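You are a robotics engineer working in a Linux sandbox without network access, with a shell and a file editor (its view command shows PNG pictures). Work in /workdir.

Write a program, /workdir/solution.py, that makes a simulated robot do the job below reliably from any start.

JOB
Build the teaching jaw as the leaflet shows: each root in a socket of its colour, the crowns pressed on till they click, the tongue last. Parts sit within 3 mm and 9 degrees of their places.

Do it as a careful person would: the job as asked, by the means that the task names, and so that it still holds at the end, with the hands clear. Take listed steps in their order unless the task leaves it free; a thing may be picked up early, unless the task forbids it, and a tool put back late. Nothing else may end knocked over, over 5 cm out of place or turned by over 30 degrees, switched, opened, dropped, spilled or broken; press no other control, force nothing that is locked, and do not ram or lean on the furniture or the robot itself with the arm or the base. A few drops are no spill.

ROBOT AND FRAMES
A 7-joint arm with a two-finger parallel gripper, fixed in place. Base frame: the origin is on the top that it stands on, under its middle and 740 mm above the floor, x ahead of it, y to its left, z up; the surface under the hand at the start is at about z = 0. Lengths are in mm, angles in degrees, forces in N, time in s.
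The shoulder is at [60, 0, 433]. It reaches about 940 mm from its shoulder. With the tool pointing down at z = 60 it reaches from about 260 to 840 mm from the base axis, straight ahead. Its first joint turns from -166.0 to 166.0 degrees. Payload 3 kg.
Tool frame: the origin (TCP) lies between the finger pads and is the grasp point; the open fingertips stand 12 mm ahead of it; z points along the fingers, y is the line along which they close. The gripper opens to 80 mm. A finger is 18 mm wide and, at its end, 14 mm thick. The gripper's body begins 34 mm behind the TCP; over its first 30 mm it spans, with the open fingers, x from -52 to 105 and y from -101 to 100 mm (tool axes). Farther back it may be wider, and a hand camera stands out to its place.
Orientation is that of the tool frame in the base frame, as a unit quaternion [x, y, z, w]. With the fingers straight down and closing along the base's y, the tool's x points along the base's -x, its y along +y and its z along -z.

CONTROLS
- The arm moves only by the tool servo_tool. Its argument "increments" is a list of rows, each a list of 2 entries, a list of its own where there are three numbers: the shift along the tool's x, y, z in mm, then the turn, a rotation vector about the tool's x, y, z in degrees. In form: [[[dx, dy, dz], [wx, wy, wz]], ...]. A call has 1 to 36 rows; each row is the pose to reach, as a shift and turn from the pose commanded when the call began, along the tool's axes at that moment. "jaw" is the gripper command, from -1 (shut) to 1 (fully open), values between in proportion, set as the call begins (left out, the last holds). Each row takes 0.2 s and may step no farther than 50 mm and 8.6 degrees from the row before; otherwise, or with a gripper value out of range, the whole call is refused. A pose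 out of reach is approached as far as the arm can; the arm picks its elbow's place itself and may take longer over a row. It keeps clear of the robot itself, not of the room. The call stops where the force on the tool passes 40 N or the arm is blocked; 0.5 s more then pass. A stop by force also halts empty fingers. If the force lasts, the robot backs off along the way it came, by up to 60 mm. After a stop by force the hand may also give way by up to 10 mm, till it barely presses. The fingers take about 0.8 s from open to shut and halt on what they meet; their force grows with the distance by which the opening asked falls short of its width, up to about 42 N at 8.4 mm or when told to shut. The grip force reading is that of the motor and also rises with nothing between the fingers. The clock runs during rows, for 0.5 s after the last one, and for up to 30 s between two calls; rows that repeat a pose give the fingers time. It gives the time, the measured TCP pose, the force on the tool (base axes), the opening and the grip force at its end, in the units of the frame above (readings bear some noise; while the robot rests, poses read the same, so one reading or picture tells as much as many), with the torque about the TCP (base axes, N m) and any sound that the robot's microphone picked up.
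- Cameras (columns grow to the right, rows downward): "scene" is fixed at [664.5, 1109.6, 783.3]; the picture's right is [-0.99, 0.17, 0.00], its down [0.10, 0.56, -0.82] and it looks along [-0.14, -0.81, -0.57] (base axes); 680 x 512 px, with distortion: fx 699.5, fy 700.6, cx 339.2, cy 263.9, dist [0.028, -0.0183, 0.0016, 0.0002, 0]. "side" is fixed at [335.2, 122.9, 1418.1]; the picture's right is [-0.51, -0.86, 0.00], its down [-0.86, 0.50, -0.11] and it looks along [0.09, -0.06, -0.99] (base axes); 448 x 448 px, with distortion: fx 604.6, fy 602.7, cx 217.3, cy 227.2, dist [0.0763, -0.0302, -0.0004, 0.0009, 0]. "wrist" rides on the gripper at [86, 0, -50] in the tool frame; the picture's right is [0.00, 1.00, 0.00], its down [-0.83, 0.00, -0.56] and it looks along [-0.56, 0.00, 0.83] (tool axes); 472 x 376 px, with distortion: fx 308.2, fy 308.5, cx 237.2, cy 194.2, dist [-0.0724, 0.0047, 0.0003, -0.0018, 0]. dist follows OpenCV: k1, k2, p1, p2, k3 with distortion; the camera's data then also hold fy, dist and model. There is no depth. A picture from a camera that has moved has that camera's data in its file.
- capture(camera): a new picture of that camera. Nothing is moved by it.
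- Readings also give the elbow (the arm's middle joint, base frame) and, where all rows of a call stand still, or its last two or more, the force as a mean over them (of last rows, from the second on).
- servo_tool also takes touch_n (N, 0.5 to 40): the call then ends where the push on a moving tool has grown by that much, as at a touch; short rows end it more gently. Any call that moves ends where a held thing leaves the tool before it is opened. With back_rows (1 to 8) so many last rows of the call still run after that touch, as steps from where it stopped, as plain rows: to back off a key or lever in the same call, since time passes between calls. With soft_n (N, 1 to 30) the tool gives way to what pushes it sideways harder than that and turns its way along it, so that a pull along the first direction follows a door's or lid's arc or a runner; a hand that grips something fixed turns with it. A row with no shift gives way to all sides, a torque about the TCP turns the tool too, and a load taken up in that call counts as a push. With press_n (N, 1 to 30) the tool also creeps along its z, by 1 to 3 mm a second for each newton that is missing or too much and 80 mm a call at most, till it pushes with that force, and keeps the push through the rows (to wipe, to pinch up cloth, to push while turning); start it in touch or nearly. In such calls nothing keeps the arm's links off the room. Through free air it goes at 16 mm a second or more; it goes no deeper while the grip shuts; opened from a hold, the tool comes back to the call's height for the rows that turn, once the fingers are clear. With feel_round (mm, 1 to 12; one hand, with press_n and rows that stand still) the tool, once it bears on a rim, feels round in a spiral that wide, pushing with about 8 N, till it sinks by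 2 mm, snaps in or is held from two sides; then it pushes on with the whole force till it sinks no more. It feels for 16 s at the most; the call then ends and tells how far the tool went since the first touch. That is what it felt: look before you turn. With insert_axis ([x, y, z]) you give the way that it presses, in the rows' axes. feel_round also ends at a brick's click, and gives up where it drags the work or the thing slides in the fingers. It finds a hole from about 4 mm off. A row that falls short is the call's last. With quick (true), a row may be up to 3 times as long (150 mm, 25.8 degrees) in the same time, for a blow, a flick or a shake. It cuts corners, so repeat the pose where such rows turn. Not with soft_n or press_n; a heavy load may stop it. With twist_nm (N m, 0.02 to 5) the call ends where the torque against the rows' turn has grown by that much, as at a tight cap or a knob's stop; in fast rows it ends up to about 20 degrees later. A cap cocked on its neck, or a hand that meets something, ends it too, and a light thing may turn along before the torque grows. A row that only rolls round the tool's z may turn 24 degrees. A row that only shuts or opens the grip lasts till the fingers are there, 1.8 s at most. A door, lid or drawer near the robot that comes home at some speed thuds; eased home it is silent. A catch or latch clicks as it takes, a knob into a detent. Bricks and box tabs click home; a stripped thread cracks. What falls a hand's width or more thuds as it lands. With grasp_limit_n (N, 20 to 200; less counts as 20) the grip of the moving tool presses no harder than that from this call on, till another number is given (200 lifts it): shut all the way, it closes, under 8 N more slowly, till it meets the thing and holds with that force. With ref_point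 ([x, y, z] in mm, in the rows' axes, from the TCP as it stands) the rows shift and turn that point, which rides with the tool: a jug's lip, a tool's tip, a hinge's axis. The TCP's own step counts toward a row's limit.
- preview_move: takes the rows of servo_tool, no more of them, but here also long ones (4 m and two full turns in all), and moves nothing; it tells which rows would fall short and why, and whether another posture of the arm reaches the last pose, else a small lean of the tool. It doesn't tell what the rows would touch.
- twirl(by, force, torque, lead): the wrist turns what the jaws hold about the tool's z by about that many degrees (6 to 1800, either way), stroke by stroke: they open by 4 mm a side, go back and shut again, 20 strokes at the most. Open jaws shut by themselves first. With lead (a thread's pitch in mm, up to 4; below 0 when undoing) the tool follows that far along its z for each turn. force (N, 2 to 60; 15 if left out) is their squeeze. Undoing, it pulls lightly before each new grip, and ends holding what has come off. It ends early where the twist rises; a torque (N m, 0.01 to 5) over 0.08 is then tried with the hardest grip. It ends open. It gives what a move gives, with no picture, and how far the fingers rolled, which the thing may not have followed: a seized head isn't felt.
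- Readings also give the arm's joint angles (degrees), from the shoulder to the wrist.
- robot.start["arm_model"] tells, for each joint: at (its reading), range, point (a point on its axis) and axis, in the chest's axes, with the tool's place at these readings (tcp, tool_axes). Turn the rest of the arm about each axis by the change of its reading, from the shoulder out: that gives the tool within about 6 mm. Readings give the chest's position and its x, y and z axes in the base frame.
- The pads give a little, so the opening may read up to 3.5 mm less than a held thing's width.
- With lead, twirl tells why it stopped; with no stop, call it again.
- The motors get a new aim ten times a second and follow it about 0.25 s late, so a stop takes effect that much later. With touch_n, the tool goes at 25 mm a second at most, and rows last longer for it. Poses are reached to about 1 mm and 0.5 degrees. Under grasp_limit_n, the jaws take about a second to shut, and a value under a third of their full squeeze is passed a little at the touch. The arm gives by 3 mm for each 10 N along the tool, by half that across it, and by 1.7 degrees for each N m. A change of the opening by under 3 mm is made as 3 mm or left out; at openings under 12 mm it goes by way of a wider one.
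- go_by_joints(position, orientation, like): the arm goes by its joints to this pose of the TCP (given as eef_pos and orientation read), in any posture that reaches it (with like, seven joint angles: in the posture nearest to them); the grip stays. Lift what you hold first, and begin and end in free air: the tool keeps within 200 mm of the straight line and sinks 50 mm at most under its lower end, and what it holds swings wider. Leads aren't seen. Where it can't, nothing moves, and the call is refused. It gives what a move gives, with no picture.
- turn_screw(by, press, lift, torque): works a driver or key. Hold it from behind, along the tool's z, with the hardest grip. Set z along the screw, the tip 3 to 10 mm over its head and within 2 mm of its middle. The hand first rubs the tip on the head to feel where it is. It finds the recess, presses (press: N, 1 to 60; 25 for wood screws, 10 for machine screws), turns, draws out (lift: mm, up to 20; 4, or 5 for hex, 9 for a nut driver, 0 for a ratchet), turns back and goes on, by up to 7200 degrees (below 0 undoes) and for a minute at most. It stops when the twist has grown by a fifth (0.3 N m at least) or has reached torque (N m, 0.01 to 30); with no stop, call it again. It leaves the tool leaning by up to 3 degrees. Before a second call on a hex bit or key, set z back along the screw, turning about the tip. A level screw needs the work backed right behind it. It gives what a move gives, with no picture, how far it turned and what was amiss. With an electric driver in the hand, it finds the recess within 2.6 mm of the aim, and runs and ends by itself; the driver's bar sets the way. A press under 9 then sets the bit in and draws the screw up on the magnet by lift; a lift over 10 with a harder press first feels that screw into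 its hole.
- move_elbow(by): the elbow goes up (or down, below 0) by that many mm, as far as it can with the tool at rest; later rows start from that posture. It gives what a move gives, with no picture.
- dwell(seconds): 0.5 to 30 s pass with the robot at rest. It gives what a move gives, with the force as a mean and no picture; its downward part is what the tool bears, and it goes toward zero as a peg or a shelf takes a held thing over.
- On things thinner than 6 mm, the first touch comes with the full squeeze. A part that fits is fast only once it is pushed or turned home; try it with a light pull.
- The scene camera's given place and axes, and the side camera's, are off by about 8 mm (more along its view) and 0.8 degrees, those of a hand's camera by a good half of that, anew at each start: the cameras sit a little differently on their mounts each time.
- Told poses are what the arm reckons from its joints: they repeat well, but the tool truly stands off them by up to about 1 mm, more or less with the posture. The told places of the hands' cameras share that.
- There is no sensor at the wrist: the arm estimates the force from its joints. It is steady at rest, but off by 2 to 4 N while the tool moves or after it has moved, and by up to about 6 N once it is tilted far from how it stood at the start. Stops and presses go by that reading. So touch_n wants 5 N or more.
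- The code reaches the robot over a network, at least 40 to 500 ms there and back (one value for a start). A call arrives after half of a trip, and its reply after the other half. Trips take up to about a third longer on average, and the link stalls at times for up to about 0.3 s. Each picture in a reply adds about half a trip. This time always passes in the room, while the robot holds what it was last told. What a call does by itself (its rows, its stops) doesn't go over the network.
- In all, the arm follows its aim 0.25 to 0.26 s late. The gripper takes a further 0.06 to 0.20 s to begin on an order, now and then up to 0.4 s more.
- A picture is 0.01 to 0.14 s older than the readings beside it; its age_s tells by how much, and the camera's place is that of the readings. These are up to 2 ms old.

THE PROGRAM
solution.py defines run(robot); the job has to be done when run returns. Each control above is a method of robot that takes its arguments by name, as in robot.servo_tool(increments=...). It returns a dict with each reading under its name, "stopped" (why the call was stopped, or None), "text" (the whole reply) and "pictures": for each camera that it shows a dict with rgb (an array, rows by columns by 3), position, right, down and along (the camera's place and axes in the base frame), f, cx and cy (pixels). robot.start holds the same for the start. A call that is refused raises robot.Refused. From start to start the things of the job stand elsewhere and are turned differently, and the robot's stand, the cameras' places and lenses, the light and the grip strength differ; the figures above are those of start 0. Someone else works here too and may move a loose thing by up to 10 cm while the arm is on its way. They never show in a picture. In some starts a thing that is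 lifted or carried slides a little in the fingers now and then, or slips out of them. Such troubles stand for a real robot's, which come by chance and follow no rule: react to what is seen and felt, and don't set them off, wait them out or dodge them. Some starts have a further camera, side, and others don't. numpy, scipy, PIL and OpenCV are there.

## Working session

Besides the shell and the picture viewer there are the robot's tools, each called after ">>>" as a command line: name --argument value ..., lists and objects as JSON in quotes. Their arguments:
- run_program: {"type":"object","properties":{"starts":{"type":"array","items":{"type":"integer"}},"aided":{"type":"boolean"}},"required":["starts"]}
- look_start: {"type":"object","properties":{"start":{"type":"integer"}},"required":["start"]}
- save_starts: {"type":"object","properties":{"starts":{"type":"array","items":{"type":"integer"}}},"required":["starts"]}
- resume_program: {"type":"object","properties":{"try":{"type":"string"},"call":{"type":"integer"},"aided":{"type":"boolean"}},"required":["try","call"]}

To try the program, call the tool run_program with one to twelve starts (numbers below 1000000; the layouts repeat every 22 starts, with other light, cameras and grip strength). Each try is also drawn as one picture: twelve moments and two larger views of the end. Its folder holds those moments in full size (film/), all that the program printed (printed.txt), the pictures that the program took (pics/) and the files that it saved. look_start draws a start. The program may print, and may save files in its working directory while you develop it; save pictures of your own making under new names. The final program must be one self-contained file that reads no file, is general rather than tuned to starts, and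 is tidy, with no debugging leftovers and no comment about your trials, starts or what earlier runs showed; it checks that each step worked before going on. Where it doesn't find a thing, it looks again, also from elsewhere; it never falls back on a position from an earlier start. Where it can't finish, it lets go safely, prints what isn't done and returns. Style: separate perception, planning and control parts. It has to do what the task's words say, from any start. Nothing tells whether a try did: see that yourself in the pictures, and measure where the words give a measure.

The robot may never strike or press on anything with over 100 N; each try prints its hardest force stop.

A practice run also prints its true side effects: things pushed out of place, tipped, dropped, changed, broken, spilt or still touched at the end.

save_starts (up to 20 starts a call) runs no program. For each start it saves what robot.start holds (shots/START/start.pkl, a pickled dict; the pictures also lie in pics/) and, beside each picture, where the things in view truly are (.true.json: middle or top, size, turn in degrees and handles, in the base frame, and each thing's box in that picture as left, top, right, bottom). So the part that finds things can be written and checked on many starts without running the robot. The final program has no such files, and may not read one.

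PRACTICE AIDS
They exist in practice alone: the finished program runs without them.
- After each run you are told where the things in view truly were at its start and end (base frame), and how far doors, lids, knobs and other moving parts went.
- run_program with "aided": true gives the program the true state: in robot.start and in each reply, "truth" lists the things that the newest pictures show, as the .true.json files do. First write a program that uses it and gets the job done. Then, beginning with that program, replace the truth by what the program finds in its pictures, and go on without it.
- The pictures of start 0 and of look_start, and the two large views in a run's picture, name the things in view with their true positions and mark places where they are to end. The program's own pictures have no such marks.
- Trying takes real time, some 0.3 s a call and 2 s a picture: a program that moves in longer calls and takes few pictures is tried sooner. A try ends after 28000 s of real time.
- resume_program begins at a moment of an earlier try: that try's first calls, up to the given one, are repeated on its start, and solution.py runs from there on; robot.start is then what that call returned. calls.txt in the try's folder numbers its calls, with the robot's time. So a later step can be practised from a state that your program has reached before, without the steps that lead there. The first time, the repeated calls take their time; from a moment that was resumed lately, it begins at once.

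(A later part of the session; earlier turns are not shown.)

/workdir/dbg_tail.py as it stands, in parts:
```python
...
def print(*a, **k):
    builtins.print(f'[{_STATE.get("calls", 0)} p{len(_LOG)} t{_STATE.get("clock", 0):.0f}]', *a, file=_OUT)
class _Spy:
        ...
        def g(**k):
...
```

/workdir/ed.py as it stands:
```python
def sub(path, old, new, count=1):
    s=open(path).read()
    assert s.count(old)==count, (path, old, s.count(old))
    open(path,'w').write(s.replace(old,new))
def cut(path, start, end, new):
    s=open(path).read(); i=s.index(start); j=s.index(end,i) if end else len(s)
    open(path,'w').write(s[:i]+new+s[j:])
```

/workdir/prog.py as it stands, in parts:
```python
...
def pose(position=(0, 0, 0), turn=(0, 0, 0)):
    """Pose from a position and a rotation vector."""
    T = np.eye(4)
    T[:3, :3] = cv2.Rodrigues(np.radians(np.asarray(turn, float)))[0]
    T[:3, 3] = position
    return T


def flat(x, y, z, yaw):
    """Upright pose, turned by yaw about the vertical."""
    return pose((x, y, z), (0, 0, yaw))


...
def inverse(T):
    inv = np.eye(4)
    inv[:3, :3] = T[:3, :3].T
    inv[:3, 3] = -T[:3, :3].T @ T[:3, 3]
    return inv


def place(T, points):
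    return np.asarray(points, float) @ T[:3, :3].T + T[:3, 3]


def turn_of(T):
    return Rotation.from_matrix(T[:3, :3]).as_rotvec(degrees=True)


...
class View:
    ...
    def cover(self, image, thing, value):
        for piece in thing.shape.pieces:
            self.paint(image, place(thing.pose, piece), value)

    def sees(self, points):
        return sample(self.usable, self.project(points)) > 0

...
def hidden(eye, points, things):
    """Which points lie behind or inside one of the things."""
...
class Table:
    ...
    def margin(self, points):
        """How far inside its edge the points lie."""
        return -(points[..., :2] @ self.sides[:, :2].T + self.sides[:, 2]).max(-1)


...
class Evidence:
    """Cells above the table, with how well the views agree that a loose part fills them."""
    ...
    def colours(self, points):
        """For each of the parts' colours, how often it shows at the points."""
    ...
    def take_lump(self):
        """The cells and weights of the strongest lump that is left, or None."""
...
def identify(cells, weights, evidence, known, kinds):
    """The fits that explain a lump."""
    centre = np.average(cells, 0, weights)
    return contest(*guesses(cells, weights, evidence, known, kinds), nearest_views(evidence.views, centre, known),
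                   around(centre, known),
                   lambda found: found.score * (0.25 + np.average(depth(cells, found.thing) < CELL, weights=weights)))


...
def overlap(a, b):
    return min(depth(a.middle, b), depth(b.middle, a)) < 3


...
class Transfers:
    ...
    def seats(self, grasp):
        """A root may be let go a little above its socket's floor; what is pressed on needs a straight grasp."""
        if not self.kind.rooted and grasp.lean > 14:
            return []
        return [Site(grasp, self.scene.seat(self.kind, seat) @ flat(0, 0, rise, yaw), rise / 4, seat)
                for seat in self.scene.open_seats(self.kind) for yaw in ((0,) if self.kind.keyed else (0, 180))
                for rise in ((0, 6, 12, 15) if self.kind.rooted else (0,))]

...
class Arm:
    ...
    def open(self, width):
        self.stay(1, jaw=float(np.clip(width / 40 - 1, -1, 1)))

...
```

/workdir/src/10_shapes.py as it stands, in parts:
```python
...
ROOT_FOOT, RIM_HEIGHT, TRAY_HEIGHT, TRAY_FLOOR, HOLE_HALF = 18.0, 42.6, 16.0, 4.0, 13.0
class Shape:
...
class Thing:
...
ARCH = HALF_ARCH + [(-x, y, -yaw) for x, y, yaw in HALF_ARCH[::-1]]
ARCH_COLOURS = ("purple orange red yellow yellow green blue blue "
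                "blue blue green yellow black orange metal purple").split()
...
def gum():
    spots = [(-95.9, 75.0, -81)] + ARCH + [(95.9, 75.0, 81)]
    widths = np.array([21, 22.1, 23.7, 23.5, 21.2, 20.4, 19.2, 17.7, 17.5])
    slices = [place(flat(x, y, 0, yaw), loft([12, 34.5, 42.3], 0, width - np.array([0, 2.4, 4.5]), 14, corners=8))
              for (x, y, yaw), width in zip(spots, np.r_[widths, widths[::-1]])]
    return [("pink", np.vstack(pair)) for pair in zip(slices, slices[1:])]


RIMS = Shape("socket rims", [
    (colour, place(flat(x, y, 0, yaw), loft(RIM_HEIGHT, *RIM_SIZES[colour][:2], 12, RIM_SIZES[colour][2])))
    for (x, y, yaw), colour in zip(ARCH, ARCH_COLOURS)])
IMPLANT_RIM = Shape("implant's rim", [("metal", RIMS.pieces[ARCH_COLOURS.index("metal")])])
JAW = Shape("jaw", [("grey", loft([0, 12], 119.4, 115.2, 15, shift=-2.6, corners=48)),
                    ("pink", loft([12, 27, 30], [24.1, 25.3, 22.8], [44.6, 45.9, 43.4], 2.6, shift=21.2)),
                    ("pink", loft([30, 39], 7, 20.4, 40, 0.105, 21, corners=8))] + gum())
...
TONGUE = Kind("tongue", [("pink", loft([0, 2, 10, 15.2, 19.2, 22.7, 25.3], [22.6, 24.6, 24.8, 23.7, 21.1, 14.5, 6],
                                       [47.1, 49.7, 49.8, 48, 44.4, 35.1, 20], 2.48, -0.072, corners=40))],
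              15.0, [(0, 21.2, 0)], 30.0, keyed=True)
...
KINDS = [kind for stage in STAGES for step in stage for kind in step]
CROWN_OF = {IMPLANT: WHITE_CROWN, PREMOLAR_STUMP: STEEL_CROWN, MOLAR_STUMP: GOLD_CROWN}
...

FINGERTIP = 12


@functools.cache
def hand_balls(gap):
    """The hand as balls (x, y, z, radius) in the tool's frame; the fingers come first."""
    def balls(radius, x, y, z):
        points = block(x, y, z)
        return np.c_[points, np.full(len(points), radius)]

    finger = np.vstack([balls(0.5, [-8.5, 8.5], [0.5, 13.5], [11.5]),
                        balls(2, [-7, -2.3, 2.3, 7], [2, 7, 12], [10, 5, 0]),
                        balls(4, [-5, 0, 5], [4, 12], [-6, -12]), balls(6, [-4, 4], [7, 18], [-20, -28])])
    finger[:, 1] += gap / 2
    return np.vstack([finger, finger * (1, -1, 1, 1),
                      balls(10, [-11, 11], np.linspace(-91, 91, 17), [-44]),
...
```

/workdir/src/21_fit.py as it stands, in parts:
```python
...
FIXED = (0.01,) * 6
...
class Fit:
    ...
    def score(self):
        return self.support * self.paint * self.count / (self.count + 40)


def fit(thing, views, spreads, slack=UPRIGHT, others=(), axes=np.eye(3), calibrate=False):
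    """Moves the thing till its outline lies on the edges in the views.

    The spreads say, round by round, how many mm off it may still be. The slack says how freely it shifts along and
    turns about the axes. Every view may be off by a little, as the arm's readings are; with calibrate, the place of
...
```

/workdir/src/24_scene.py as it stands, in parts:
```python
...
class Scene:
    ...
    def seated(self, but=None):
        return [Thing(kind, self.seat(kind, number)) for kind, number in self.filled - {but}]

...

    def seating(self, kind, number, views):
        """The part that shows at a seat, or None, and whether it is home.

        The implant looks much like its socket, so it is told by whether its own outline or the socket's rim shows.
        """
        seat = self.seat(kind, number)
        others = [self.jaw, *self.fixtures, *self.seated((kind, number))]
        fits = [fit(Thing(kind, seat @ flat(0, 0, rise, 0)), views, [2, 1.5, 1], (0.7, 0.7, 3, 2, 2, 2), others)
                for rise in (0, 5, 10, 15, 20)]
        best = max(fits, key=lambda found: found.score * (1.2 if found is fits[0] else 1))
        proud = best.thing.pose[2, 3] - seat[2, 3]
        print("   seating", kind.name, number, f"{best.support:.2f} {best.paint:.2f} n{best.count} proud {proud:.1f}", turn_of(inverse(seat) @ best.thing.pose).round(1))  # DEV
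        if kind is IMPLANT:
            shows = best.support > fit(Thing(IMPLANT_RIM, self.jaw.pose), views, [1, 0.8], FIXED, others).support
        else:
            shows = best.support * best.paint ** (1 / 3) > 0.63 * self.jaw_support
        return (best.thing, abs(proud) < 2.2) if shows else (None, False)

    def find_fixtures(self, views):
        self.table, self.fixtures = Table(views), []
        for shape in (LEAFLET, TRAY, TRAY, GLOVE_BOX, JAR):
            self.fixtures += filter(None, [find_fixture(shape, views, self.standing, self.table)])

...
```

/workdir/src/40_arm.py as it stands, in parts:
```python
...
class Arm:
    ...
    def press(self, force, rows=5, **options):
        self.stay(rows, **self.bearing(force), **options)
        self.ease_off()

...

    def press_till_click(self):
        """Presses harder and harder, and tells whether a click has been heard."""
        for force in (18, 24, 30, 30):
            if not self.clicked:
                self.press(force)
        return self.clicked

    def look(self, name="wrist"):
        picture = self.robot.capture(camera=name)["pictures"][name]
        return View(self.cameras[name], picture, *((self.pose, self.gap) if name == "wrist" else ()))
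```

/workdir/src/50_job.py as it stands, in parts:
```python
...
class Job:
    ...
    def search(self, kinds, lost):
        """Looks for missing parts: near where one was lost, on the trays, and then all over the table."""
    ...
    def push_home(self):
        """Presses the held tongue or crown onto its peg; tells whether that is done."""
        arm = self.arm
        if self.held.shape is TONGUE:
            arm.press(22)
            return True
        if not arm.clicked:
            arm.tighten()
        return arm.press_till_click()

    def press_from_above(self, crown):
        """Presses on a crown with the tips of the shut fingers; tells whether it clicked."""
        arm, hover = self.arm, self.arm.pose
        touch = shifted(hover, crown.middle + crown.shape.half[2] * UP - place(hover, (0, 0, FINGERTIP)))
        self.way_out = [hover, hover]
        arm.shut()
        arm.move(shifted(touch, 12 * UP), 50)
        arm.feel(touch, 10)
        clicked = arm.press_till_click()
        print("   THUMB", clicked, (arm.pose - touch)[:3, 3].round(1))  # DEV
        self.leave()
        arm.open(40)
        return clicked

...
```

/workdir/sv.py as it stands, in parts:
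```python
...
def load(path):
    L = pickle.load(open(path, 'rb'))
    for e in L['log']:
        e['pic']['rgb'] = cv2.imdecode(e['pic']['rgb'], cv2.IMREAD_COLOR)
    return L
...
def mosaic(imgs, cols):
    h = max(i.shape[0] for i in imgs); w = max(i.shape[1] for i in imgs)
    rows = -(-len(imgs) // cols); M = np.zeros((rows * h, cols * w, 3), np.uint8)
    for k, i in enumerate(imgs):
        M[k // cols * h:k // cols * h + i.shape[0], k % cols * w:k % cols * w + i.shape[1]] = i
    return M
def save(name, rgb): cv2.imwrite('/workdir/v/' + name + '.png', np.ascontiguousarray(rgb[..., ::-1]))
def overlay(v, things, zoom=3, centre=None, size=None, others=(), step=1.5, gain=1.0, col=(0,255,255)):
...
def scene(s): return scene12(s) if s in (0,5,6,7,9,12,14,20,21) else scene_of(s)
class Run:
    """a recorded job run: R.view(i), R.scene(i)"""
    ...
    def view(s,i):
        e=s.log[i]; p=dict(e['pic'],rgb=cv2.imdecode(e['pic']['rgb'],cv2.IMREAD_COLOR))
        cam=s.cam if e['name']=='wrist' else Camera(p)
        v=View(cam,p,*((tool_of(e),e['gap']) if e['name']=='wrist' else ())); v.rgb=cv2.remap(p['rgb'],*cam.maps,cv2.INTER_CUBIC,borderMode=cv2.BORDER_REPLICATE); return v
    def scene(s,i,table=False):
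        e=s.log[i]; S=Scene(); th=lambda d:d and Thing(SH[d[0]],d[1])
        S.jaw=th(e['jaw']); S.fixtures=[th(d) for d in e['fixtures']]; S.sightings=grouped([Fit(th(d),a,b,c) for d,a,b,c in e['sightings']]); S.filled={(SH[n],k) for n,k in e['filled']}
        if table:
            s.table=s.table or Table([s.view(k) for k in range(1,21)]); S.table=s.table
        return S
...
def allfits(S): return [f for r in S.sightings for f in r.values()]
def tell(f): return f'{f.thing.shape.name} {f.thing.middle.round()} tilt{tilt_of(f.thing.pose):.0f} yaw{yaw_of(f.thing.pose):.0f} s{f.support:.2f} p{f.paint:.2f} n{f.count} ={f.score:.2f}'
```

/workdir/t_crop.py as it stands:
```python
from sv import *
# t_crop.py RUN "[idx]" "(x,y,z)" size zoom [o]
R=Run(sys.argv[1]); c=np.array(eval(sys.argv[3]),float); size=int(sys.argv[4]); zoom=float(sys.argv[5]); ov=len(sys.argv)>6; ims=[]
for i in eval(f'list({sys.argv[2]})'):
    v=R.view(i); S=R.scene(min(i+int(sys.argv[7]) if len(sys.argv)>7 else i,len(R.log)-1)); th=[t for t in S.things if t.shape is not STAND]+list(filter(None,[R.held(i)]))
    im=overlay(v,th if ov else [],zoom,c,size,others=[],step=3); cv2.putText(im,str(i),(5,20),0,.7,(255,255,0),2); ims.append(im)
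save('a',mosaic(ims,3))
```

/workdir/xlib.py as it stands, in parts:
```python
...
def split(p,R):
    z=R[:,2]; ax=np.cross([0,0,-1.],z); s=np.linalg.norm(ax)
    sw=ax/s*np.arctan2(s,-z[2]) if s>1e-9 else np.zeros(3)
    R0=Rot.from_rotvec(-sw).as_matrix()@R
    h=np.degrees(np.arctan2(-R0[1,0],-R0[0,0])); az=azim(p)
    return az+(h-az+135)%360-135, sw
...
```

```bash
cd /workdir && cat > t_tmp.py <<'EOF'
import pickle,numpy as np,collections
R=sum([pickle.load(open(f,'rb')) for f in ('s4a.pkl','s4b.pkl')],[])
G=collections.defaultdict(list)
for name,p,kind,n,nv,pres,js,s,pa,c,proud,us,up,uc in R:
    a=s*pa**(1/3); u=us*up**(1/3)
    G[kind,nv,pres].append((a/js,u/js,a/max(u,1e-3),s/max(us,1e-3),uc,name[-2:],p))
print('kind views present n | part/js min..max | under/js | ratio | support ratio')
for k in sorted(G):
    A=np.array([g[:5] for g in G[k]])
    print(f'{k[0]:15s} {k[1]} {int(k[2])} {len(A):3d} |',' | '.join(f'{A[:,j].min():.2f} {np.median(A[:,j]):.2f} {min(A[:,j].max(),99):.2f}' for j in range(4)), '|', int(A[:,4].min()))
EOF
python t_tmp.py
```

```text
kind views present n | part/js min..max | under/js | ratio | support ratio
canine          1 1  40 | 0.96 1.41 1.72 | 0.27 0.77 0.87 | 1.31 1.80 6.39 | 1.14 1.51 2.43 | 51
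canine          6 0  49 | 0.30 0.44 0.55 | 0.66 1.00 1.17 | 0.34 0.45 0.68 | 0.41 0.57 0.71 | 234
canine          6 1 120 | 0.83 1.12 1.33 | 0.23 0.43 0.58 | 1.83 2.58 4.21 | 1.38 1.73 1.99 | 150
gold crown      1 1  20 | 1.00 1.22 1.42 | 0.12 0.17 0.27 | 5.33 6.75 11.12 | 1.96 2.19 3.50 | 64
gold crown      6 0  21 | 0.12 0.19 0.22 | 1.02 1.27 1.40 | 0.10 0.15 0.18 | 0.34 0.43 0.48 | 281
gold crown      6 1  39 | 0.87 0.97 1.10 | 0.23 0.38 0.61 | 1.70 2.57 4.03 | 1.20 1.46 1.86 | 233
implant         1 1  20 | 1.16 1.43 1.54 | 0.14 0.27 0.36 | 3.66 5.37 8.03 | 3.80 5.52 8.64 | 50
implant         6 0  35 | 0.34 0.43 0.53 | 0.49 0.74 0.93 | 0.43 0.58 0.94 | 0.40 0.51 0.64 | 214
implant         6 1  20 | 0.68 0.81 0.95 | 0.27 0.36 0.49 | 1.64 2.20 2.85 | 1.72 2.19 2.80 | 171
incisor         1 1  80 | 0.92 1.45 1.78 | 0.27 0.56 0.87 | 1.38 2.69 5.01 | 1.10 1.82 2.62 | 22
incisor         6 0  92 | 0.27 0.37 0.47 | 0.43 0.70 0.93 | 0.33 0.53 0.93 | 0.39 0.62 0.87 | 160
incisor         6 1 227 | 0.87 1.12 1.36 | 0.19 0.42 0.56 | 2.14 2.73 5.55 | 1.41 1.77 2.44 | 117
molar           1 1  40 | 0.99 1.55 1.88 | 0.07 0.31 0.41 | 2.43 5.35 23.07 | 1.62 3.23 6.14 | 89
molar           6 0  56 | 0.24 0.36 0.48 | 0.52 0.79 1.08 | 0.35 0.45 0.65 | 0.41 0.54 0.78 | 323
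molar           6 1 113 | 0.78 1.03 1.29 | 0.18 0.27 0.36 | 2.92 3.88 5.73 | 1.84 2.20 2.82 | 216
molar stump     1 1  20 | 1.46 1.79 1.92 | 0.25 0.60 0.74 | 2.12 3.05 7.37 | 1.46 1.95 3.29 | 47
molar stump     6 0  34 | 0.35 0.45 0.59 | 0.43 0.62 0.74 | 0.52 0.74 1.12 | 0.52 0.78 1.21 | 251
molar stump     6 1  21 | 1.02 1.27 1.40 | 0.29 0.38 0.44 | 2.59 3.33 4.38 | 1.99 2.28 2.87 | 237
premolar        1 1  60 | 0.89 1.34 1.56 | 0.24 0.50 0.74 | 1.71 2.68 4.94 | 1.37 1.79 2.72 | 46
premolar        6 0  82 | 0.31 0.44 0.57 | 0.65 0.91 1.05 | 0.33 0.48 0.66 | 0.37 0.62 0.84 | 214
premolar        6 1 162 | 0.77 1.07 1.35 | 0.22 0.40 0.54 | 1.97 2.70 5.06 | 1.46 1.83 2.76 | 140
premolar stump  1 1  20 | 1.41 1.74 1.93 | 0.26 0.46 0.73 | 2.35 3.74 6.57 | 1.54 2.11 4.06 | 37
premolar stump  6 0  33 | 0.27 0.36 0.56 | 0.42 0.63 0.80 | 0.37 0.59 1.08 | 0.40 0.63 1.00 | 125
premolar stump  6 1  22 | 0.92 1.12 1.34 | 0.27 0.44 0.49 | 2.02 2.62 4.92 | 1.24 1.52 1.95 | 124
steel crown     1 1  20 | 0.67 0.94 1.08 | 0.14 0.19 0.26 | 3.02 4.93 7.22 | 1.45 2.17 3.06 | 39
steel crown     6 0  22 | 0.22 0.28 0.34 | 0.91 1.13 1.33 | 0.18 0.25 0.32 | 0.26 0.39 0.52 | 168
steel crown     6 1  39 | 0.57 0.76 0.88 | 0.17 0.37 0.48 | 1.69 2.03 4.06 | 1.03 1.29 2.17 | 110
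tongue          1 1  19 | 1.15 1.49 1.80 | 0.12 0.19 0.25 | 4.97 7.06 11.76 | 4.80 6.90 11.93 | 100
tongue          6 0  75 | 0.27 0.35 0.51 | 0.55 0.70 0.83 | 0.38 0.50 0.68 | 0.43 0.58 0.77 | 384
tongue          6 1  19 | 1.15 1.22 1.28 | 0.13 0.23 0.30 | 4.08 5.38 8.49 | 4.10 5.39 8.21 | 385
white crown     1 1  20 | 1.11 1.48 1.61 | 0.11 0.22 0.36 | 4.45 6.75 12.47 | 4.32 6.63 11.25 | 57
white crown     6 0  20 | 0.26 0.37 0.49 | 0.67 0.82 0.94 | 0.29 0.45 0.60 | 0.37 0.56 0.76 | 203
white crown     6 1  39 | 0.87 1.08 1.21 | 0.31 0.36 0.49 | 2.07 2.98 3.34 | 2.14 2.89 3.31 | 211
wisdom tooth    1 1  40 | 0.77 1.38 1.66 | 0.05 0.21 0.39 | 3.18 6.58 27.57 | 1.63 3.07 8.55 | 51
wisdom tooth    6 0  59 | 0.26 0.34 0.44 | 0.81 1.06 1.25 | 0.22 0.33 0.42 | 0.25 0.39 0.54 | 230
wisdom tooth    6 1 110 | 0.73 1.09 1.38 | 0.15 0.26 0.36 | 3.09 4.22 6.55 | 1.73 2.03 2.38 | 221
```

```bash
cd /workdir && cat > t_ed.py <<'EOF'
from ed import *
sub('src/10_shapes.py','''IMPLANT_RIM = Shape("implant's rim", [("metal", RIMS.pieces[ARCH_COLOURS.index("metal")])])
''','')
sub('src/10_shapes.py','''
FINGERTIP = 12

''','''
FINGERTIP = 12


def vacancy(kind, number):
    """What shows at a seat while it is empty, in the jaw's frame: a socket's rim, a stump's top or the tongue's peg."""
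    if kind.rooted:
        at = np.argmin([np.hypot(*(kind.seats[number][:2, 3] - spot[:2])) for spot in ARCH])
        return Shape("rim", [(RIMS.colours[at], RIMS.pieces[at])])
    if kind is TONGUE:
        return Shape("peg", [(JAW.colours[2], JAW.pieces[2])])
    under = next(its for its in CROWN_OF if CROWN_OF[its] is kind)
    return Shape("stump's top", [(under.colours[k], place(under.seats[0], under.pieces[k])) for k in (-2, -1)])

''')
cut('src/24_scene.py','    def seating(self','    def find_fixtures(self','''    def seating(self, kind, number, views):
        """The part that shows at a seat, or None, and whether it is home.

        A part shows if it is nearly as plain as the jaw, or else much plainer than what it would cover.
        """
        seat, bare = self.seat(kind, number), Thing(vacancy(kind, number), self.jaw.pose)
        others = [self.jaw, *self.fixtures, *self.seated((kind, number))]
        fits = [fit(Thing(kind, seat @ flat(0, 0, rise, 0)), views, [2, 1.5, 1], (0.7, 0.7, 3, 2, 2, 2), others)
                for rise in (0, 5, 10, 15, 20)]
        best = max(fits, key=lambda found: found.score * (1.2 if found is fits[0] else 1))
        empty = fit(bare, views, [1, 0.8], FIXED, [thing for thing in others if not overlap(thing, bare)])
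        proud = best.thing.pose[2, 3] - seat[2, 3]
        print("   seating", kind.name, number, f"{best.support:.2f} {best.paint:.2f} n{best.count} proud {proud:.1f} ratio {best.plainness / (empty.plainness + 1e-3):.2f}", turn_of(inverse(seat) @ best.thing.pose).round(1))  # DEV
        if best.plainness > np.clip(1.35 * empty.plainness, 0.45 * self.jaw_support, 0.7 * self.jaw_support):
            return best.thing, abs(proud) < 2.2
        return None, False

''')
sub('src/21_fit.py','''        return self.support * self.paint * self.count / (self.count + 40)
''','''        return self.support * self.paint * self.count / (self.count + 40)

    @property
    def plainness(self):
        """Like the score, for a thing whose kind isn't in question: its colours count for less."""
        return self.support * self.paint ** (1 / 3)
''')
cut('src/40_arm.py','    def press_till_click(self','    def look(self','''    def press_till_click(self, forces, floor=0):
        """Presses harder and harder, as long as the tool is above the floor; tells whether a click has been heard."""
        for force in forces:
            if not self.clicked and self.pose[2, 3] > floor:
                self.press(force)
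        return self.clicked

''')
sub('src/50_job.py','''        """Presses the held tongue or crown onto its peg; tells whether that is done."""''','''        """Presses the held tongue or crown onto its peg; tells whether that is done.

        The fingers may slide down a crown, and must stop short of the gum.
        """''')
sub('src/50_job.py','''        return arm.press_till_click()

''','''        return arm.press_till_click((18, 24), RIM_HEIGHT + FINGERTIP + 5.5)

''')
sub('src/50_job.py','clicked = arm.press_till_click()','clicked = arm.press_till_click((18, 24, 30, 30))')
EOF
python t_ed.py && ./build.sh && grep -n IMPLANT_RIM *.py | head -3
cat > t_seat5.py <<'EOF'
"""Scene.seating on the 6-view looks (present and absent)"""
from sv import *
import re, prog
UNDER={c:s for s,c in CROWN_OF.items()}
import collections
G=collections.defaultdict(list)
for name in sys.argv[1:]:
    R=Run(name)
    for l in open(f'runs/{name}/out.txt'):
        p=re.search(r' p(\d+)',l); p=p and int(p.group(1))
        if 'find jaw True' in l or '] survey' in l:
            S=R.scene(min(p,len(R.log)-1)); S.jaw_support=float(l.split()[-1])
            S.filled=R.scene(p-1).filled; V=[R.view(k) for k in range(p-6,p)]
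            for kind in KINDS:
                n=0
                if (CROWN_OF.get(kind),0) in S.filled or (kind in UNDER and (UNDER[kind],0) not in S.filled): continue
                part,home=S.seating(kind,n,V); pres=(kind,n) in S.filled
                bare=Thing(vacancy(kind,n),S.jaw.pose); e=fit(bare,V,[1,.8],FIXED,[t for t in [S.jaw,*S.fixtures,*S.seated((kind,n))] if not overlap(t,bare)])
                G[kind.name,pres].append(e.plainness/S.jaw_support)
                if home!=pres or (part is not None)!=pres: print('WRONG',name,p,kind.name,pres,home,part is not None)
            if name=='022_start48' and p>150: break
for k in sorted(G): print(k,len(G[k]),np.round([min(G[k]),max(G[k])],2))
EOF
(OMP_NUM_THREADS=1 timeout 560 python t_seat5.py 022_start{48,46,51,53,54,56} 019_start{43,44,45,47} > o1.txt &
OMP_NUM_THREADS=1 timeout 560 python t_seat5.py 022_start{57,58,59,60,61} 019_start{49,50,42} 018_start{27,28} > o2.txt; wait); grep -h WRONG o1.txt o2.txt | head; paste <(grep -v WRONG o1.txt) <(grep -v WRONG o2.txt | sed 's/.*) //')
```

```text
t_ed.py:2:sub('src/10_shapes.py','''IMPLANT_RIM = Shape("implant's rim", [("metal", RIMS.pieces[ARCH_COLOURS.index("metal")])])
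('canine', False) 13 [0.66 1.06]	11 [0.82 1.17]
('canine', True) 37 [0.22 0.54]	33 [0.34 0.58]
('gold crown', False) 11 [0.95 1.3 ]	10 [1.17 1.32]
('gold crown', True) 19 [0.27 0.41]	20 [0.3  0.44]
('implant', False) 21 [0.49 0.82]	14 [0.54 0.93]
('implant', True) 10 [0.3  0.49]	10 [0.26 0.46]
('incisor', False) 12 [0.42 0.83]	11 [0.49 0.8 ]
('incisor', True) 38 [0.29 0.56]	33 [0.33 0.56]
('molar', False) 15 [0.65 0.95]	13 [0.65 1.08]
('molar', True) 35 [0.23 0.35]	31 [0.2  0.37]
('molar stump', False) 20 [0.53 0.7 ]	14 [0.43 0.74]
('molar stump', True) 11 [0.28 0.43]	10 [0.32 0.43]
('premolar', False) 15 [0.65 1.03]	11 [0.82 1.02]
('premolar', True) 35 [0.23 0.52]	33 [0.32 0.54]
('premolar stump', False) 19 [0.42 0.8 ]	14 [0.54 0.68]
('premolar stump', True) 12 [0.27 0.49]	10 [0.36 0.5 ]
('steel crown', False) 12 [0.93 1.26]	10 [0.9  1.21]
('steel crown', True) 19 [0.23 0.44]	20 [0.2  0.38]
('tongue', False) 41 [0.55 0.83]	34 [0.59 0.8 ]
('tongue', True) 9 [0.14 0.3 ]	10 [0.15 0.27]
('white crown', False) 10 [0.42 0.7 ]	10 [0.44 0.62]
('white crown', True) 19 [0.23 0.42]	20 [0.23 0.36]
('wisdom tooth', False) 16 [0.99 1.16]	13 [0.96 1.25]
('wisdom tooth', True) 34 [0.18 0.33]	31 [0.2  0.35]
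```

```bash
cd /workdir && awk -F'[][ ]' '$2>=535 && $2<=975' runs/022_start57/out.txt | grep -v unmoved | cut -c1-210 | head -70
```

```text
[540 p169 t1306]    close 0.46 0.64 n290 =0.26
[540 p169 t1306] implant [653.9 284.5  19.2] yaw 37 tilt 0 lean0 askew0 roll0 w12.5+9 tcp[ 0.  0. 41.] tools 0->0 cost1.3 seat0 z18
[542 p170 t1336]    hover 0.59 0.91 83 [0.1 0.9] [0.1 0.6] 0.44 0.86
[546 p170 t1344]    grip 0.0 12.5
[546 p170 t1344] SETBACK the fingers didn't close on the implant
[558 p174 t1360]    about [654. 284.  19.] [1, 1, 1]
[566 p177 t1401]    close 0.34 0.43 n305 =0.13
[566 p177 t1401] SETBACK what looks like the implant may be something else
[574 p180 t1418] SETBACK the implant isn't where it was
[583 p184 t1457]    about [269. 103.  31.] [1, 1, 1]
[589 p187 t1496] SETBACK the implant isn't where it was
[598 p191 t1524]    about [290. 135.  30.] [1, 1, 1]
[604 p194 t1564]    close 0.65 0.71 n387 =0.42
[604 p194 t1564] molar stump [254.5 344.3  19.3] yaw -81 tilt 0 lean0 askew0 roll0 w17.9+9 tcp[ 0.  0. 41.] tools 0->0 cost1.3 seat0 z18
[606 p195 t1570]    hover 0.64 0.72 115 [0.6 0.8] [0.1 0.4] 0.61 0.71
[610 p195 t1578]    grip 17.3 17.9
[615 p196 t1585]    hold 0.31 [ 0.7  0.  -1.2] [ 0.2 -0.2 -0.3]
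[615 p196 t1585]    jaw 0.50/0.37 n184 shift 0.3
[617 p196 t1589]    short 1.6 [ 1.3 -0.9] [6.0, -1.1, 2.5] False 
[617 p196 t1589]    short 1.6 [ 1.3 -0.9] [6.0, -1.1, 2.5] False 
[621 p197 t1593]    seating molar stump 0 0.77 0.79 n69 proud 1.4 [-0.2  0.8 -0.5]
[627 p200 t1603] SETBACK the implant isn't where it was
[636 p204 t1632]    about [612. 334.  35.] [1, 1]
[644 p207 t1654]    close 0.21 0.54 n121 =0.08
[644 p207 t1654] SETBACK what looks like the implant may be something else
[656 p211 t1671]    search [702.  39.  20.] [1, 1]
[666 p215 t1689]    search [117. 345.  20.] [1, 1]
[675 p219 t1703]    search [330. 584.  20.] [1, 1]
[684 p223 t1730]    search [130. 119.  20.] [1, 1]
[692 p227 t1746]    search [555. 597.  20.] [1, 1]
[698 p230 t1764] SETBACK the implant isn't where it was
[708 p234 t1778]    about [424. 736.  19.] [1, 1]
[717 p238 t1791]    search [436. 704.  20.] [1, 1]
[725 p242 t1806]    search [542. 823.  20.] [1, 1]
[733 p246 t1819]    search [662. 717.  20.] [1, 1]
[741 p250 t1844]    search [781. 611.  20.] [1, 1]
[749 p254 t1862]    search [795. 385.  20.] [1, 1]
[759 p257 t1888]    close 0.62 0.60 n311 =0.33
[759 p257 t1888] premolar stump [393.3  12.1  19.3] yaw 121 tilt 0 lean0 askew0 roll0 w13.8+9 tcp[ 0.  0. 41.] tools 0->0 cost1.1 seat0 z18
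[761 p258 t1903]    hover 0.61 0.66 91 [0.3 0.5] [0.1 0.5] 0.60 0.61
[765 p258 t1911]    grip 13.2 13.8
[769 p259 t1916]    hold 0.28 [-0.4 -0.2 -0.2] [-0.7  0.7  0.4]
[769 p259 t1916]    jaw 0.47/0.37 n215 shift 0.4
[771 p259 t1921]    short 1.2 [ 0.2 -0.2] [0.9, 0.4, 1.5] False 
[771 p259 t1921]    short 1.2 [ 0.2 -0.2] [0.9, 0.4, 1.5] False 
[775 p260 t1925]    seating premolar stump 0 0.74 0.83 n47 proud 1.5 [ 0.2 -0.6  0.1]
[783 p263 t1938]    close 0.32 0.36 n304 =0.10
[783 p263 t1938] implant [734.2 364.    9.7] yaw 57 tilt 76 lean70 askew15 roll0 w17.4+9 tcp[ 1.  4. 44.] tools 10->70 cost7.7 TABLE [275. 375.] tilt0
[785 p264 t1945]    hover 0.31 0.54 89 [0.9 0.7] [0.7 7.5] 0.30 0.57
[789 p264 t1952] SETBACK the hand met something on its way down to the implant
[807 p268 t1982]    search [369. -94.  20.] [1]
[818 p272 t2015]    search [808. 159.  20.] [1]
[829 p276 t2033]    search [595. -80.  20.] [1]
[839 p280 t2052]    search [ 11. 225.  20.] [1]
[849 p284 t2071]    search [914. 279.  20.] [1]
[859 p288 t2088]    search [ 489. -200.   20.] [1]
[867 p292 t2098]    search [ 144. -107.   20.] [1]
[867 p292 t2098]    search [24. -1. 20.] [1]
[877 p296 t2117]    search [901. 505.  20.] [1]
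[886 p300 t2137]    search [ 263. -213.   20.] [1]
[894 p303 t2158]    NO ROUTE [ 104.5   11.6    6.6  143.1   10.3   52.1 -167. ] [ 162.   10.   15.  159.  -29.   39. -186.]
[894 p303 t2158]    search [-96. 106.  20.] [1]
[904 p307 t2184]    search [ 383. -319.   20.] [1]
[914 p310 t2202]    close 0.21 0.54 n121 =0.08
[914 p310 t2202]    leeway 4
[914 p310 t2202]    leeway 8
[914 p310 t2202] implant [698.5 218.7   9.1] yaw 142 tilt 75 lean90 askew45 roll30 w26.6+5.5 tcp[  3. -12.  37.] tools 37->0 cost22.4 TABLE [315. 442.] tilt90
[917 p311 t2236]    hover 0.26 0.62 32 [1.1 0.5] [2.  5.6] 0.21 0.72
[922 p311 t2242] SETBACK the hand met something on its way down to the implant
[931 p314 t2258]    close 0.35 0.40 n299 =0.12
```

```bash
cd /workdir; OMP_NUM_THREADS=1 python t_crop.py 022_start57 "[174,175,176,260,261,262,263,311,312]" "(733,362,10)" 110 4 o 1; awk -F'[][ ]' '$2>=931 && $2<=1000' runs/022_start57/out.txt | grep -v unmoved | cut -c1-210 | head -20
```

```text
[931 p314 t2258]    close 0.35 0.40 n299 =0.12
[931 p314 t2258] implant [733.1 363.    9.8] yaw 50 tilt 75 lean65 askew15 roll0 w28.5+9 tcp[-3. 11. 33.] tools 17->65 cost11.5 TABLE [275. 375.] tilt0
[933 p315 t2278]    hover 0.38 0.60 99 [0.5 0.3] [0.3 0.7] 0.34 0.57
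[939 p315 t2287]    grip 26.9 28.5
[944 p316 t2295]    hold 0.32 [-0.3  0.1  0.4] [ 0.1 -0.1  1.1]
[947 p316 t2302]    short -0.8 [0.2 0.2] [2.3, 0.6, 5.5] False 
[958 p319 t2317]    close 0.49 0.79 n296 =0.34
[958 p319 t2317] implant [274.  377.3  19.3] yaw -56 tilt 0 lean0 askew0 roll0 w12.5+9 tcp[ 0.  0. 41.] tools 0->0 cost1.4 seat0 z18
[960 p320 t2331]    hover 0.48 0.89 84 [0.4 0.6] [0.1 0.9] 0.46 0.81
[964 p320 t2339]    grip 12.2 12.5
[969 p321 t2346]    hold 0.25 [ 0.3  0.1 -0.1] [ 0.  -0.2 -0.3]
[969 p321 t2346]    jaw 0.46/0.37 n237 shift 1.0
[971 p321 t2350]    short 0.9 [-0.  -0.1] [0.1, 0.2, 0.6] False 
[971 p321 t2350]    short 0.9 [-0.  -0.1] [0.1, 0.2, 0.6] False 
[975 p322 t2354]    seating implant 0 0.64 0.68 n53 proud -1.4 [ 0.2 -1.8  0.4]
[988 p328 t2373]    find jaw True [0.1 0. ] 0.43
[988 p328 t2373]    seating molar stump 0 0.63 0.63 n301 proud 0.1 [-0.7  0.5 -0.6]
[988 p328 t2373]    seating premolar stump 0 0.63 0.68 n217 proud 0.3 [-0.4  0.4 -0.1]
[988 p328 t2373]    seating implant 0 0.39 0.47 n240 proud -0.1 [-0.6  0.6  0.1]
[988 p328 t2373]    seating wisdom tooth 0 0.54 0.54 n381 proud 0.0 [ 0.2 -0.5 -0.1]
```

View /workdir/v/a.png

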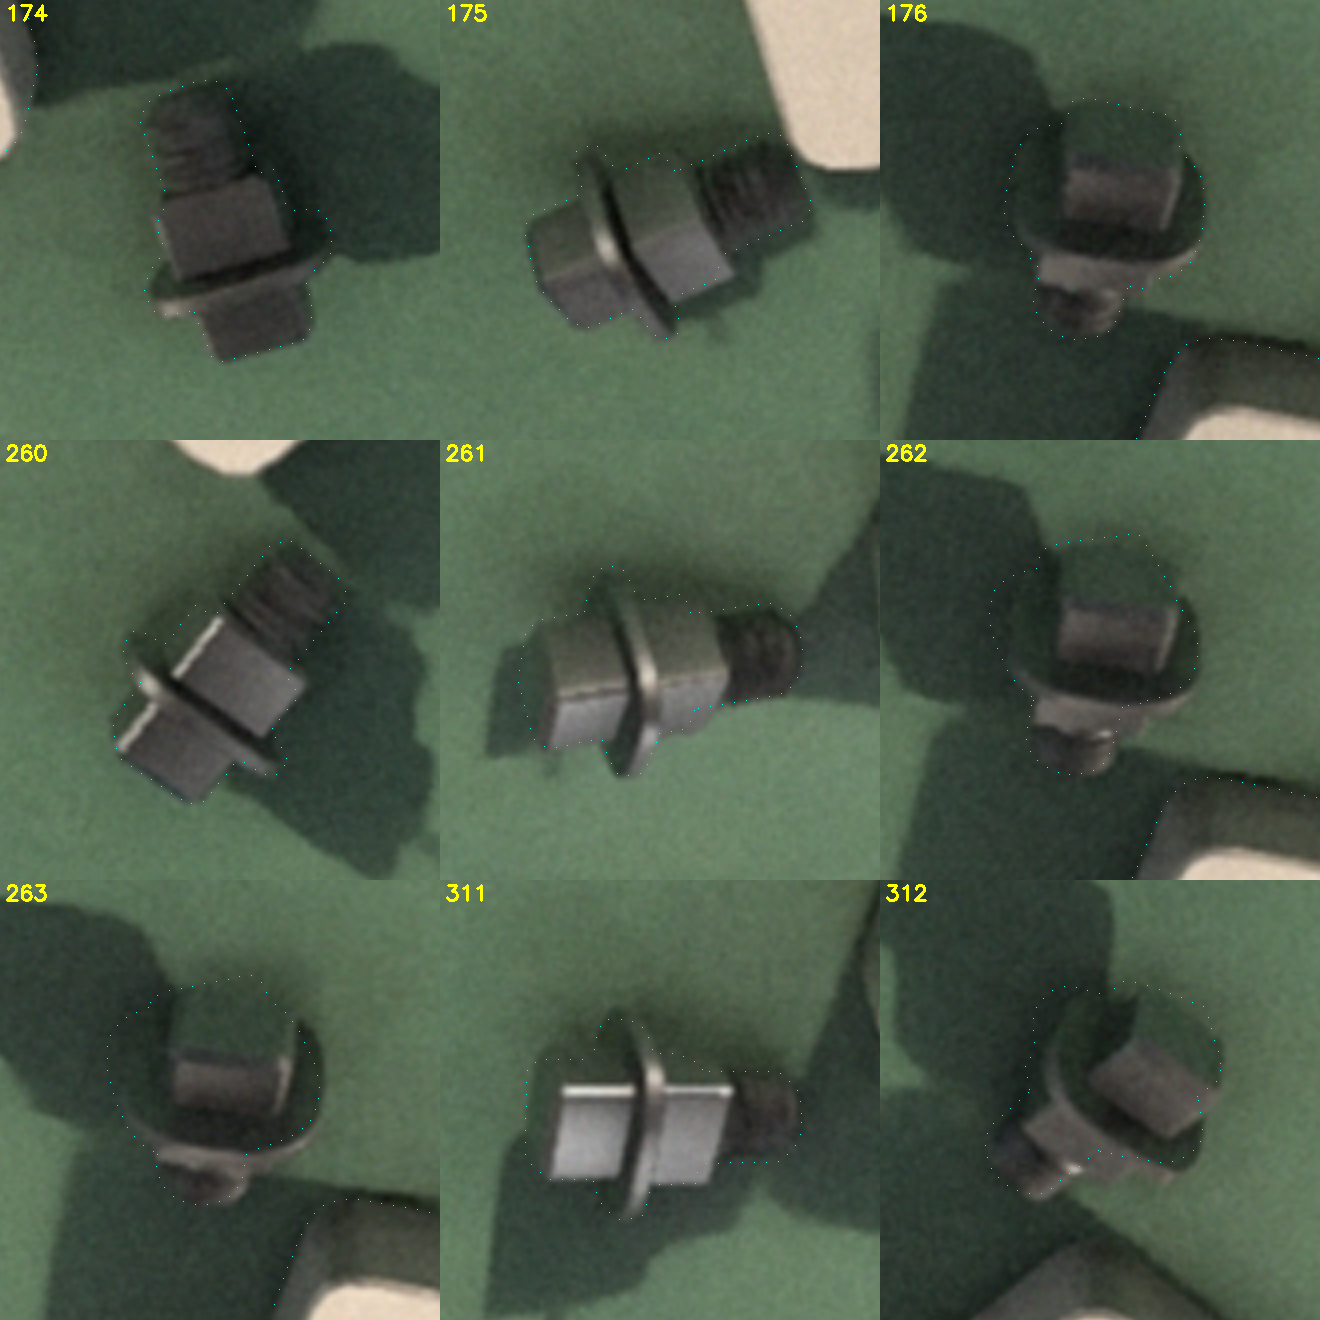

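```bash
cd /workdir && awk '($1>=784 && $1<=792) || ($1>=916 && $1<=924)' runs/022_start57/calls2.txt | cut -c1-250 | sed 's/q\[.*//'; head -24 runs/022_start53/out.txt | grep -v -E "hold|jaw |short|grip|hover|unmoved" | cut -c1-180; grep -E "search|survey|incisor \[" runs/022_start53/out.txt | cut -c1-150 | head -24; cat t_surv.py
```

```text
784 go_by_joints [751.9 349.1 110.3] {} -> t1945.3 [752.4, 349.8, 109.8] F[-0.4, -0.6, 0.1] gap22.3 gf0.0 - None 
786 servo_tool [[0, 0, 0], [0, 0, 0]] {'jaw': -0.3396816333777112} -> t1946.4 [752.3, 349.1, 110.0] F[0.2, -0.5, 0.2] gap26.4 gf0.0 - None 
787 servo_tool [[0.1, -0.1, -0.1], [-7.3, -0.7, 2.1]] {} -> t1947.4 [752.4, 349.2, 110.4] F[-0.1, -0.7, -0.2] gap26.4 gf0.0 - None 
788 servo_tool [[10.4, 0.2, 90.3], [-0.0, 0.0, -0.1]] {'touch_n': 12} -> t1951.2 [750.4, 348.2, 39.2] F[0.4, 1.3, -0.6] gap26.4 gf0.1 - None 
789 servo_tool [[3.1, -2.0, 19.7], [-0.1, 0.0, -0.2]] {'touch_n': 12} -> t1952.2 [748.6, 346.7, 35.8] F[0.8, 1.6, -0.2] gap26.4 gf0.1 - None 
790 servo_tool [[0, 0, 0], [0, 0, 0]] {'jaw': -0.11499999999999999} -> t1953.2 [748.4, 346.9, 35.7] F[0.7, 0.6, 0.6] gap35.3 gf0.1 - None 
791 servo_tool [[-1.6, -0.1, -13.5], [0.0, 0.0, 0.0]] {} -> t1954.2 [747.8, 347.4, 49.7] F[0.8, 2.0, -1.0] gap35.3 gf0.0 - None 
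792 servo_tool [[-5.1, -4.5, -60.4], [-0.1, -0.0, 0.0]] {} -> t1955.7 [752.8, 349.7, 109.9] F[0.1, 0.8, -0.7] gap35.3 gf0.0 - None 
916 go_by_joints [689.9 207.6 116.6] {} -> t2235.5 [690.2, 207.1, 116.7] F[1.2, 1.3, 0.0] gap35.3 gf0.1 - None 
918 servo_tool [[0, 0, 0], [0, 0, 0]] {'jaw': 0.00358672779002589} -> t2236.8 [690.1, 207.1, 116.6] F[1.2, 1.3, 0.0] gap40.3 gf0.0 - None 
919 servo_tool [[0, 0, 0], [0, 0, 0]] {'jaw': -0.19641327220997407} -> t2237.8 [690.1, 207.2, 116.6] F[1.2, 1.3, 0.0] gap32.4 gf0.0 - None 
920 servo_tool [[-0.2, -1.4, 1.1], [-5.3, -1.0, -1.1]] {} -> t2238.5 [691.6, 206.9, 116.5] F[0.9, 1.0, 0.4] gap32.4 gf0.1 - None 
921 servo_tool [[-44.4, 21.9, 75.9], [-0.0, -0.0, 0.1]] {'touch_n': 12} -> t2241.2 [692.1, 207.1, 77.8] F[0.4, 0.3, 1.4] gap32.2 gf0.1 stopped in row 11: the force on the tool changed by as much as was asked; t None 
922 servo_tool [[-25.4, 13.1, 43.6], [-0.3, -0.1, 0.1]] {'touch_n': 12} -> t2242.4 [691.6, 207.7, 74.7] F[1.6, 3.1, 1.8] gap32.4 gf0.0 stopped in row 3: the force on the tool changed by as much as was asked; th None 
923 servo_tool [[0, 0, 0], [0, 0, 0]] {'jaw': 0.03499999999999992} -> t2243.4 [692.0, 207.1, 74.8] F[-0.2, 2.3, 0.6] gap41.3 gf0.1 - None 
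924 servo_tool [[20.7, -10.1, -34.3], [-0.2, -0.1, 0.0]] {} -> t2244.8 [692.0, 206.8, 115.9] F[2.3, 1.3, 1.2] gap41.3 gf0.1 - None 
[54 p27 t89] survey [('incisor', 1)] ['leaflet', 'tray', 'tray', 'glove box', 'jar'] 0.41
[63 p31 t133]    search [626. 224.   8.] [3]
[72 p35 t169]    search [330. -73.   8.] [3]
[80 p39 t210]    search [482.  70.  20.] [3]
[88 p43 t243]    search [369. 184.  20.] [3]
[96 p47 t284]    search [369. -43.  20.] [3]
[105 p51 t330]    search [595. 184.  20.] [3]
[118 p55 t361]    search [595. -43.  20.] [3]
[127 p59 t384]    search [482. 297.  20.] [3]
[54 p27 t89] survey [('incisor', 1)] ['leaflet', 'tray', 'tray', 'glove box', 'jar'] 0.41
[63 p31 t133]    search [626. 224.   8.] [3]
[72 p35 t169]    search [330. -73.   8.] [3]
[80 p39 t210]    search [482.  70.  20.] [3]
[88 p43 t243]    search [369. 184.  20.] [3]
[96 p47 t284]    search [369. -43.  20.] [3]
[105 p51 t330]    search [595. 184.  20.] [3]
[118 p55 t361]    search [595. -43.  20.] [3]
[127 p59 t384]    search [482. 297.  20.] [3]
[187 p89 t514] survey [('incisor', 1)] ['leaflet', 'tray', 'tray', 'glove box', 'jar'] 0.42
[187 p89 t514]    search [256.  70.  20.] [3]
[198 p93 t560]    search [ 482. -156.   20.] [3]
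[208 p97 t601]    search [708.  71.  20.] [3]
[216 p101 t631]    search [256. 297.  20.] [3]
[225 p105 t658]    search [708. 297.  20.] [3]
[234 p109 t700]    search [ 256. -156.   20.] [4]
[240 p112 t740] incisor [ 191.8 -233.9   24.8] yaw -10 tilt 0 lean0 askew0 roll0 w16.9+9 tcp[-0.  0. 38.] tools 0->0 cost2.8 seat0 z18
[262 p118 t790] incisor [411.9 -67.9  24.8] yaw -111 tilt 0 lean0 askew0 roll0 w16.9+9 tcp[ 0. -0. 38.] tools 0->0 cost0.9 seat3 z18
[284 p124 t837] incisor [254.9 -38.1  28.8] yaw -136 tilt 0 lean35 askew0 roll0 w17.1+9 tcp[ 0. -0. 41.] tools 35->35 cost4.5 seat1 z18
[308 p130 t889] incisor [ 411.5 -165.1   24.8] yaw -19 tilt 0 lean0 askew0 roll0 w17.1+9 tcp[ 0.  0. 38.] tools 0->0 cost1.9 seat2 z18
"""survey of recorded job runs against the truth"""
from sv import *
import collections
K={'model '+k.name:k for k in KINDS}
for name in sys.argv[1:]:
    R=Run(name); n=next(i for i,e in enumerate(R.log) if e['sightings']); S=R.scene(n,True); V=[R.view(i) for i in range(1,n)]
    t0=time.time(); S.find_all_parts(V); dt=time.time()-t0; P=S.believed
    T={}
    for src in [R.L['start'].get('truth')]+[e['truth'] for e in R.log[:n]]:
        for t in ((src['things'] if isinstance(src,dict) else src) or []):
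            if t['name'] in K: T.setdefault((t['name'],tuple(np.round(np.array(t['centre'])/5))),t)
    T=list(T.values()); used=set(); bad=[]
    for p in P:
        d=[np.linalg.norm(p.thing.middle-t['centre']) for t in T]; k=int(np.argmin(d)); t=T[k]
        if d[k]<15:
            used.add(k)
            if K[t['name']] is not p.thing.shape or d[k]>4 or abs(tilt_of(p.thing.pose)-t['tilt'])>8: bad.append(f'  BAD {tell(p)} true {t["name"]} d{d[k]:.1f} tilt{t["tilt"]}')
        elif tilt_of(p.thing.pose)>5 or p.score<.17: bad.append('  ODD '+tell(p))
    bad+=[f'  MISS {t["name"]} {t["centre"]} tilt{t["tilt"]}' for k,t in enumerate(T) if k not in used]
    cnt=collections.Counter(p.thing.shape for p in P)
    print(name,f'{dt:.0f}s',len(allfits(S)),'dropped',sorted([float(round(p.score,2)) for p in allfits(S) if p not in P])[::-1][:4],'min',round(min(p.score for p in P),2),{k.name:cnt[k] for k in KINDS if cnt[k]!=len(k.seats)},*bad,sep=' ' if not bad else '\n'); sys.stdout.flush()
```

```bash
cd /workdir && cat > t_tmp.py <<'EOF'
from sv import *
for name,c in (('022_start53',(191,-234,25)),('022_start57',(267,-105,24))):
    R=Run(name); n=next(i for i,e in enumerate(R.log) if e['sightings']); S=R.scene(n,True); V=[R.view(i) for i in range(1,n)]
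    c=np.array(c,float)
    print(name,'margin',S.table.margin(c),'in jaw frame',place(inverse(S.jaw.pose),c).round())
    vis=[i+1 for i,v in enumerate(V) if v.sees(c)]; print(' sees',vis,'hidden',[i for i in vis if hidden(V[i-1].eye,c[None],S.standing)[0]], [round(np.linalg.norm(V[i-1].eye-c)) for i in vis])
    E=Evidence(V,S.standing,S.table,c[:2]-60,c[:2]+60); print(' filled max',E.filled.max(),(E.filled>.3).sum())
    L=E.take_lump()
    if L is not None:
        print(' lump',len(L[0]),L[0].min(0),L[0].max(0)); print([tell(f) for f in identify(*L,E,S.standing,KINDS)])
    print([tell(f) for f in allfits(S) if np.linalg.norm(f.thing.middle-c)<60])
    save('a' if '53' in name else 'b',mosaic([overlay(V[i-1],[],3,c,110,others=[],step=3) for i in vis[:12]],4))
EOF
OMP_NUM_THREADS=1 python t_tmp.py
```

```text
022_start53 margin 174.65537495307723 in jaw frame [421.   9.  25.]
 sees [3, 13, 14, 18, 19, 20, 22, 23] hidden [] [474, 770, 502, 388, 410, 431, 599, 641]
 filled max 0.8711909 2298
 lump 2297 [ 155. -270.    2.] [ 247. -178.   66.]
[]
[]
022_start57 margin 220.61731573020285 in jaw frame [397.  91.  24.]
 sees [1, 7, 15, 16, 17, 18, 21, 23] hidden [] [367, 534, 526, 426, 405, 723, 605, 626]
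 filled max 0.8270734 1383
 lump 1243 [ 223. -133.    2.] [307. -49.  66.]
['molar [ 268. -105.   23.] tilt0 yaw147 s0.35 p0.56 n470 =0.18']
[]
```

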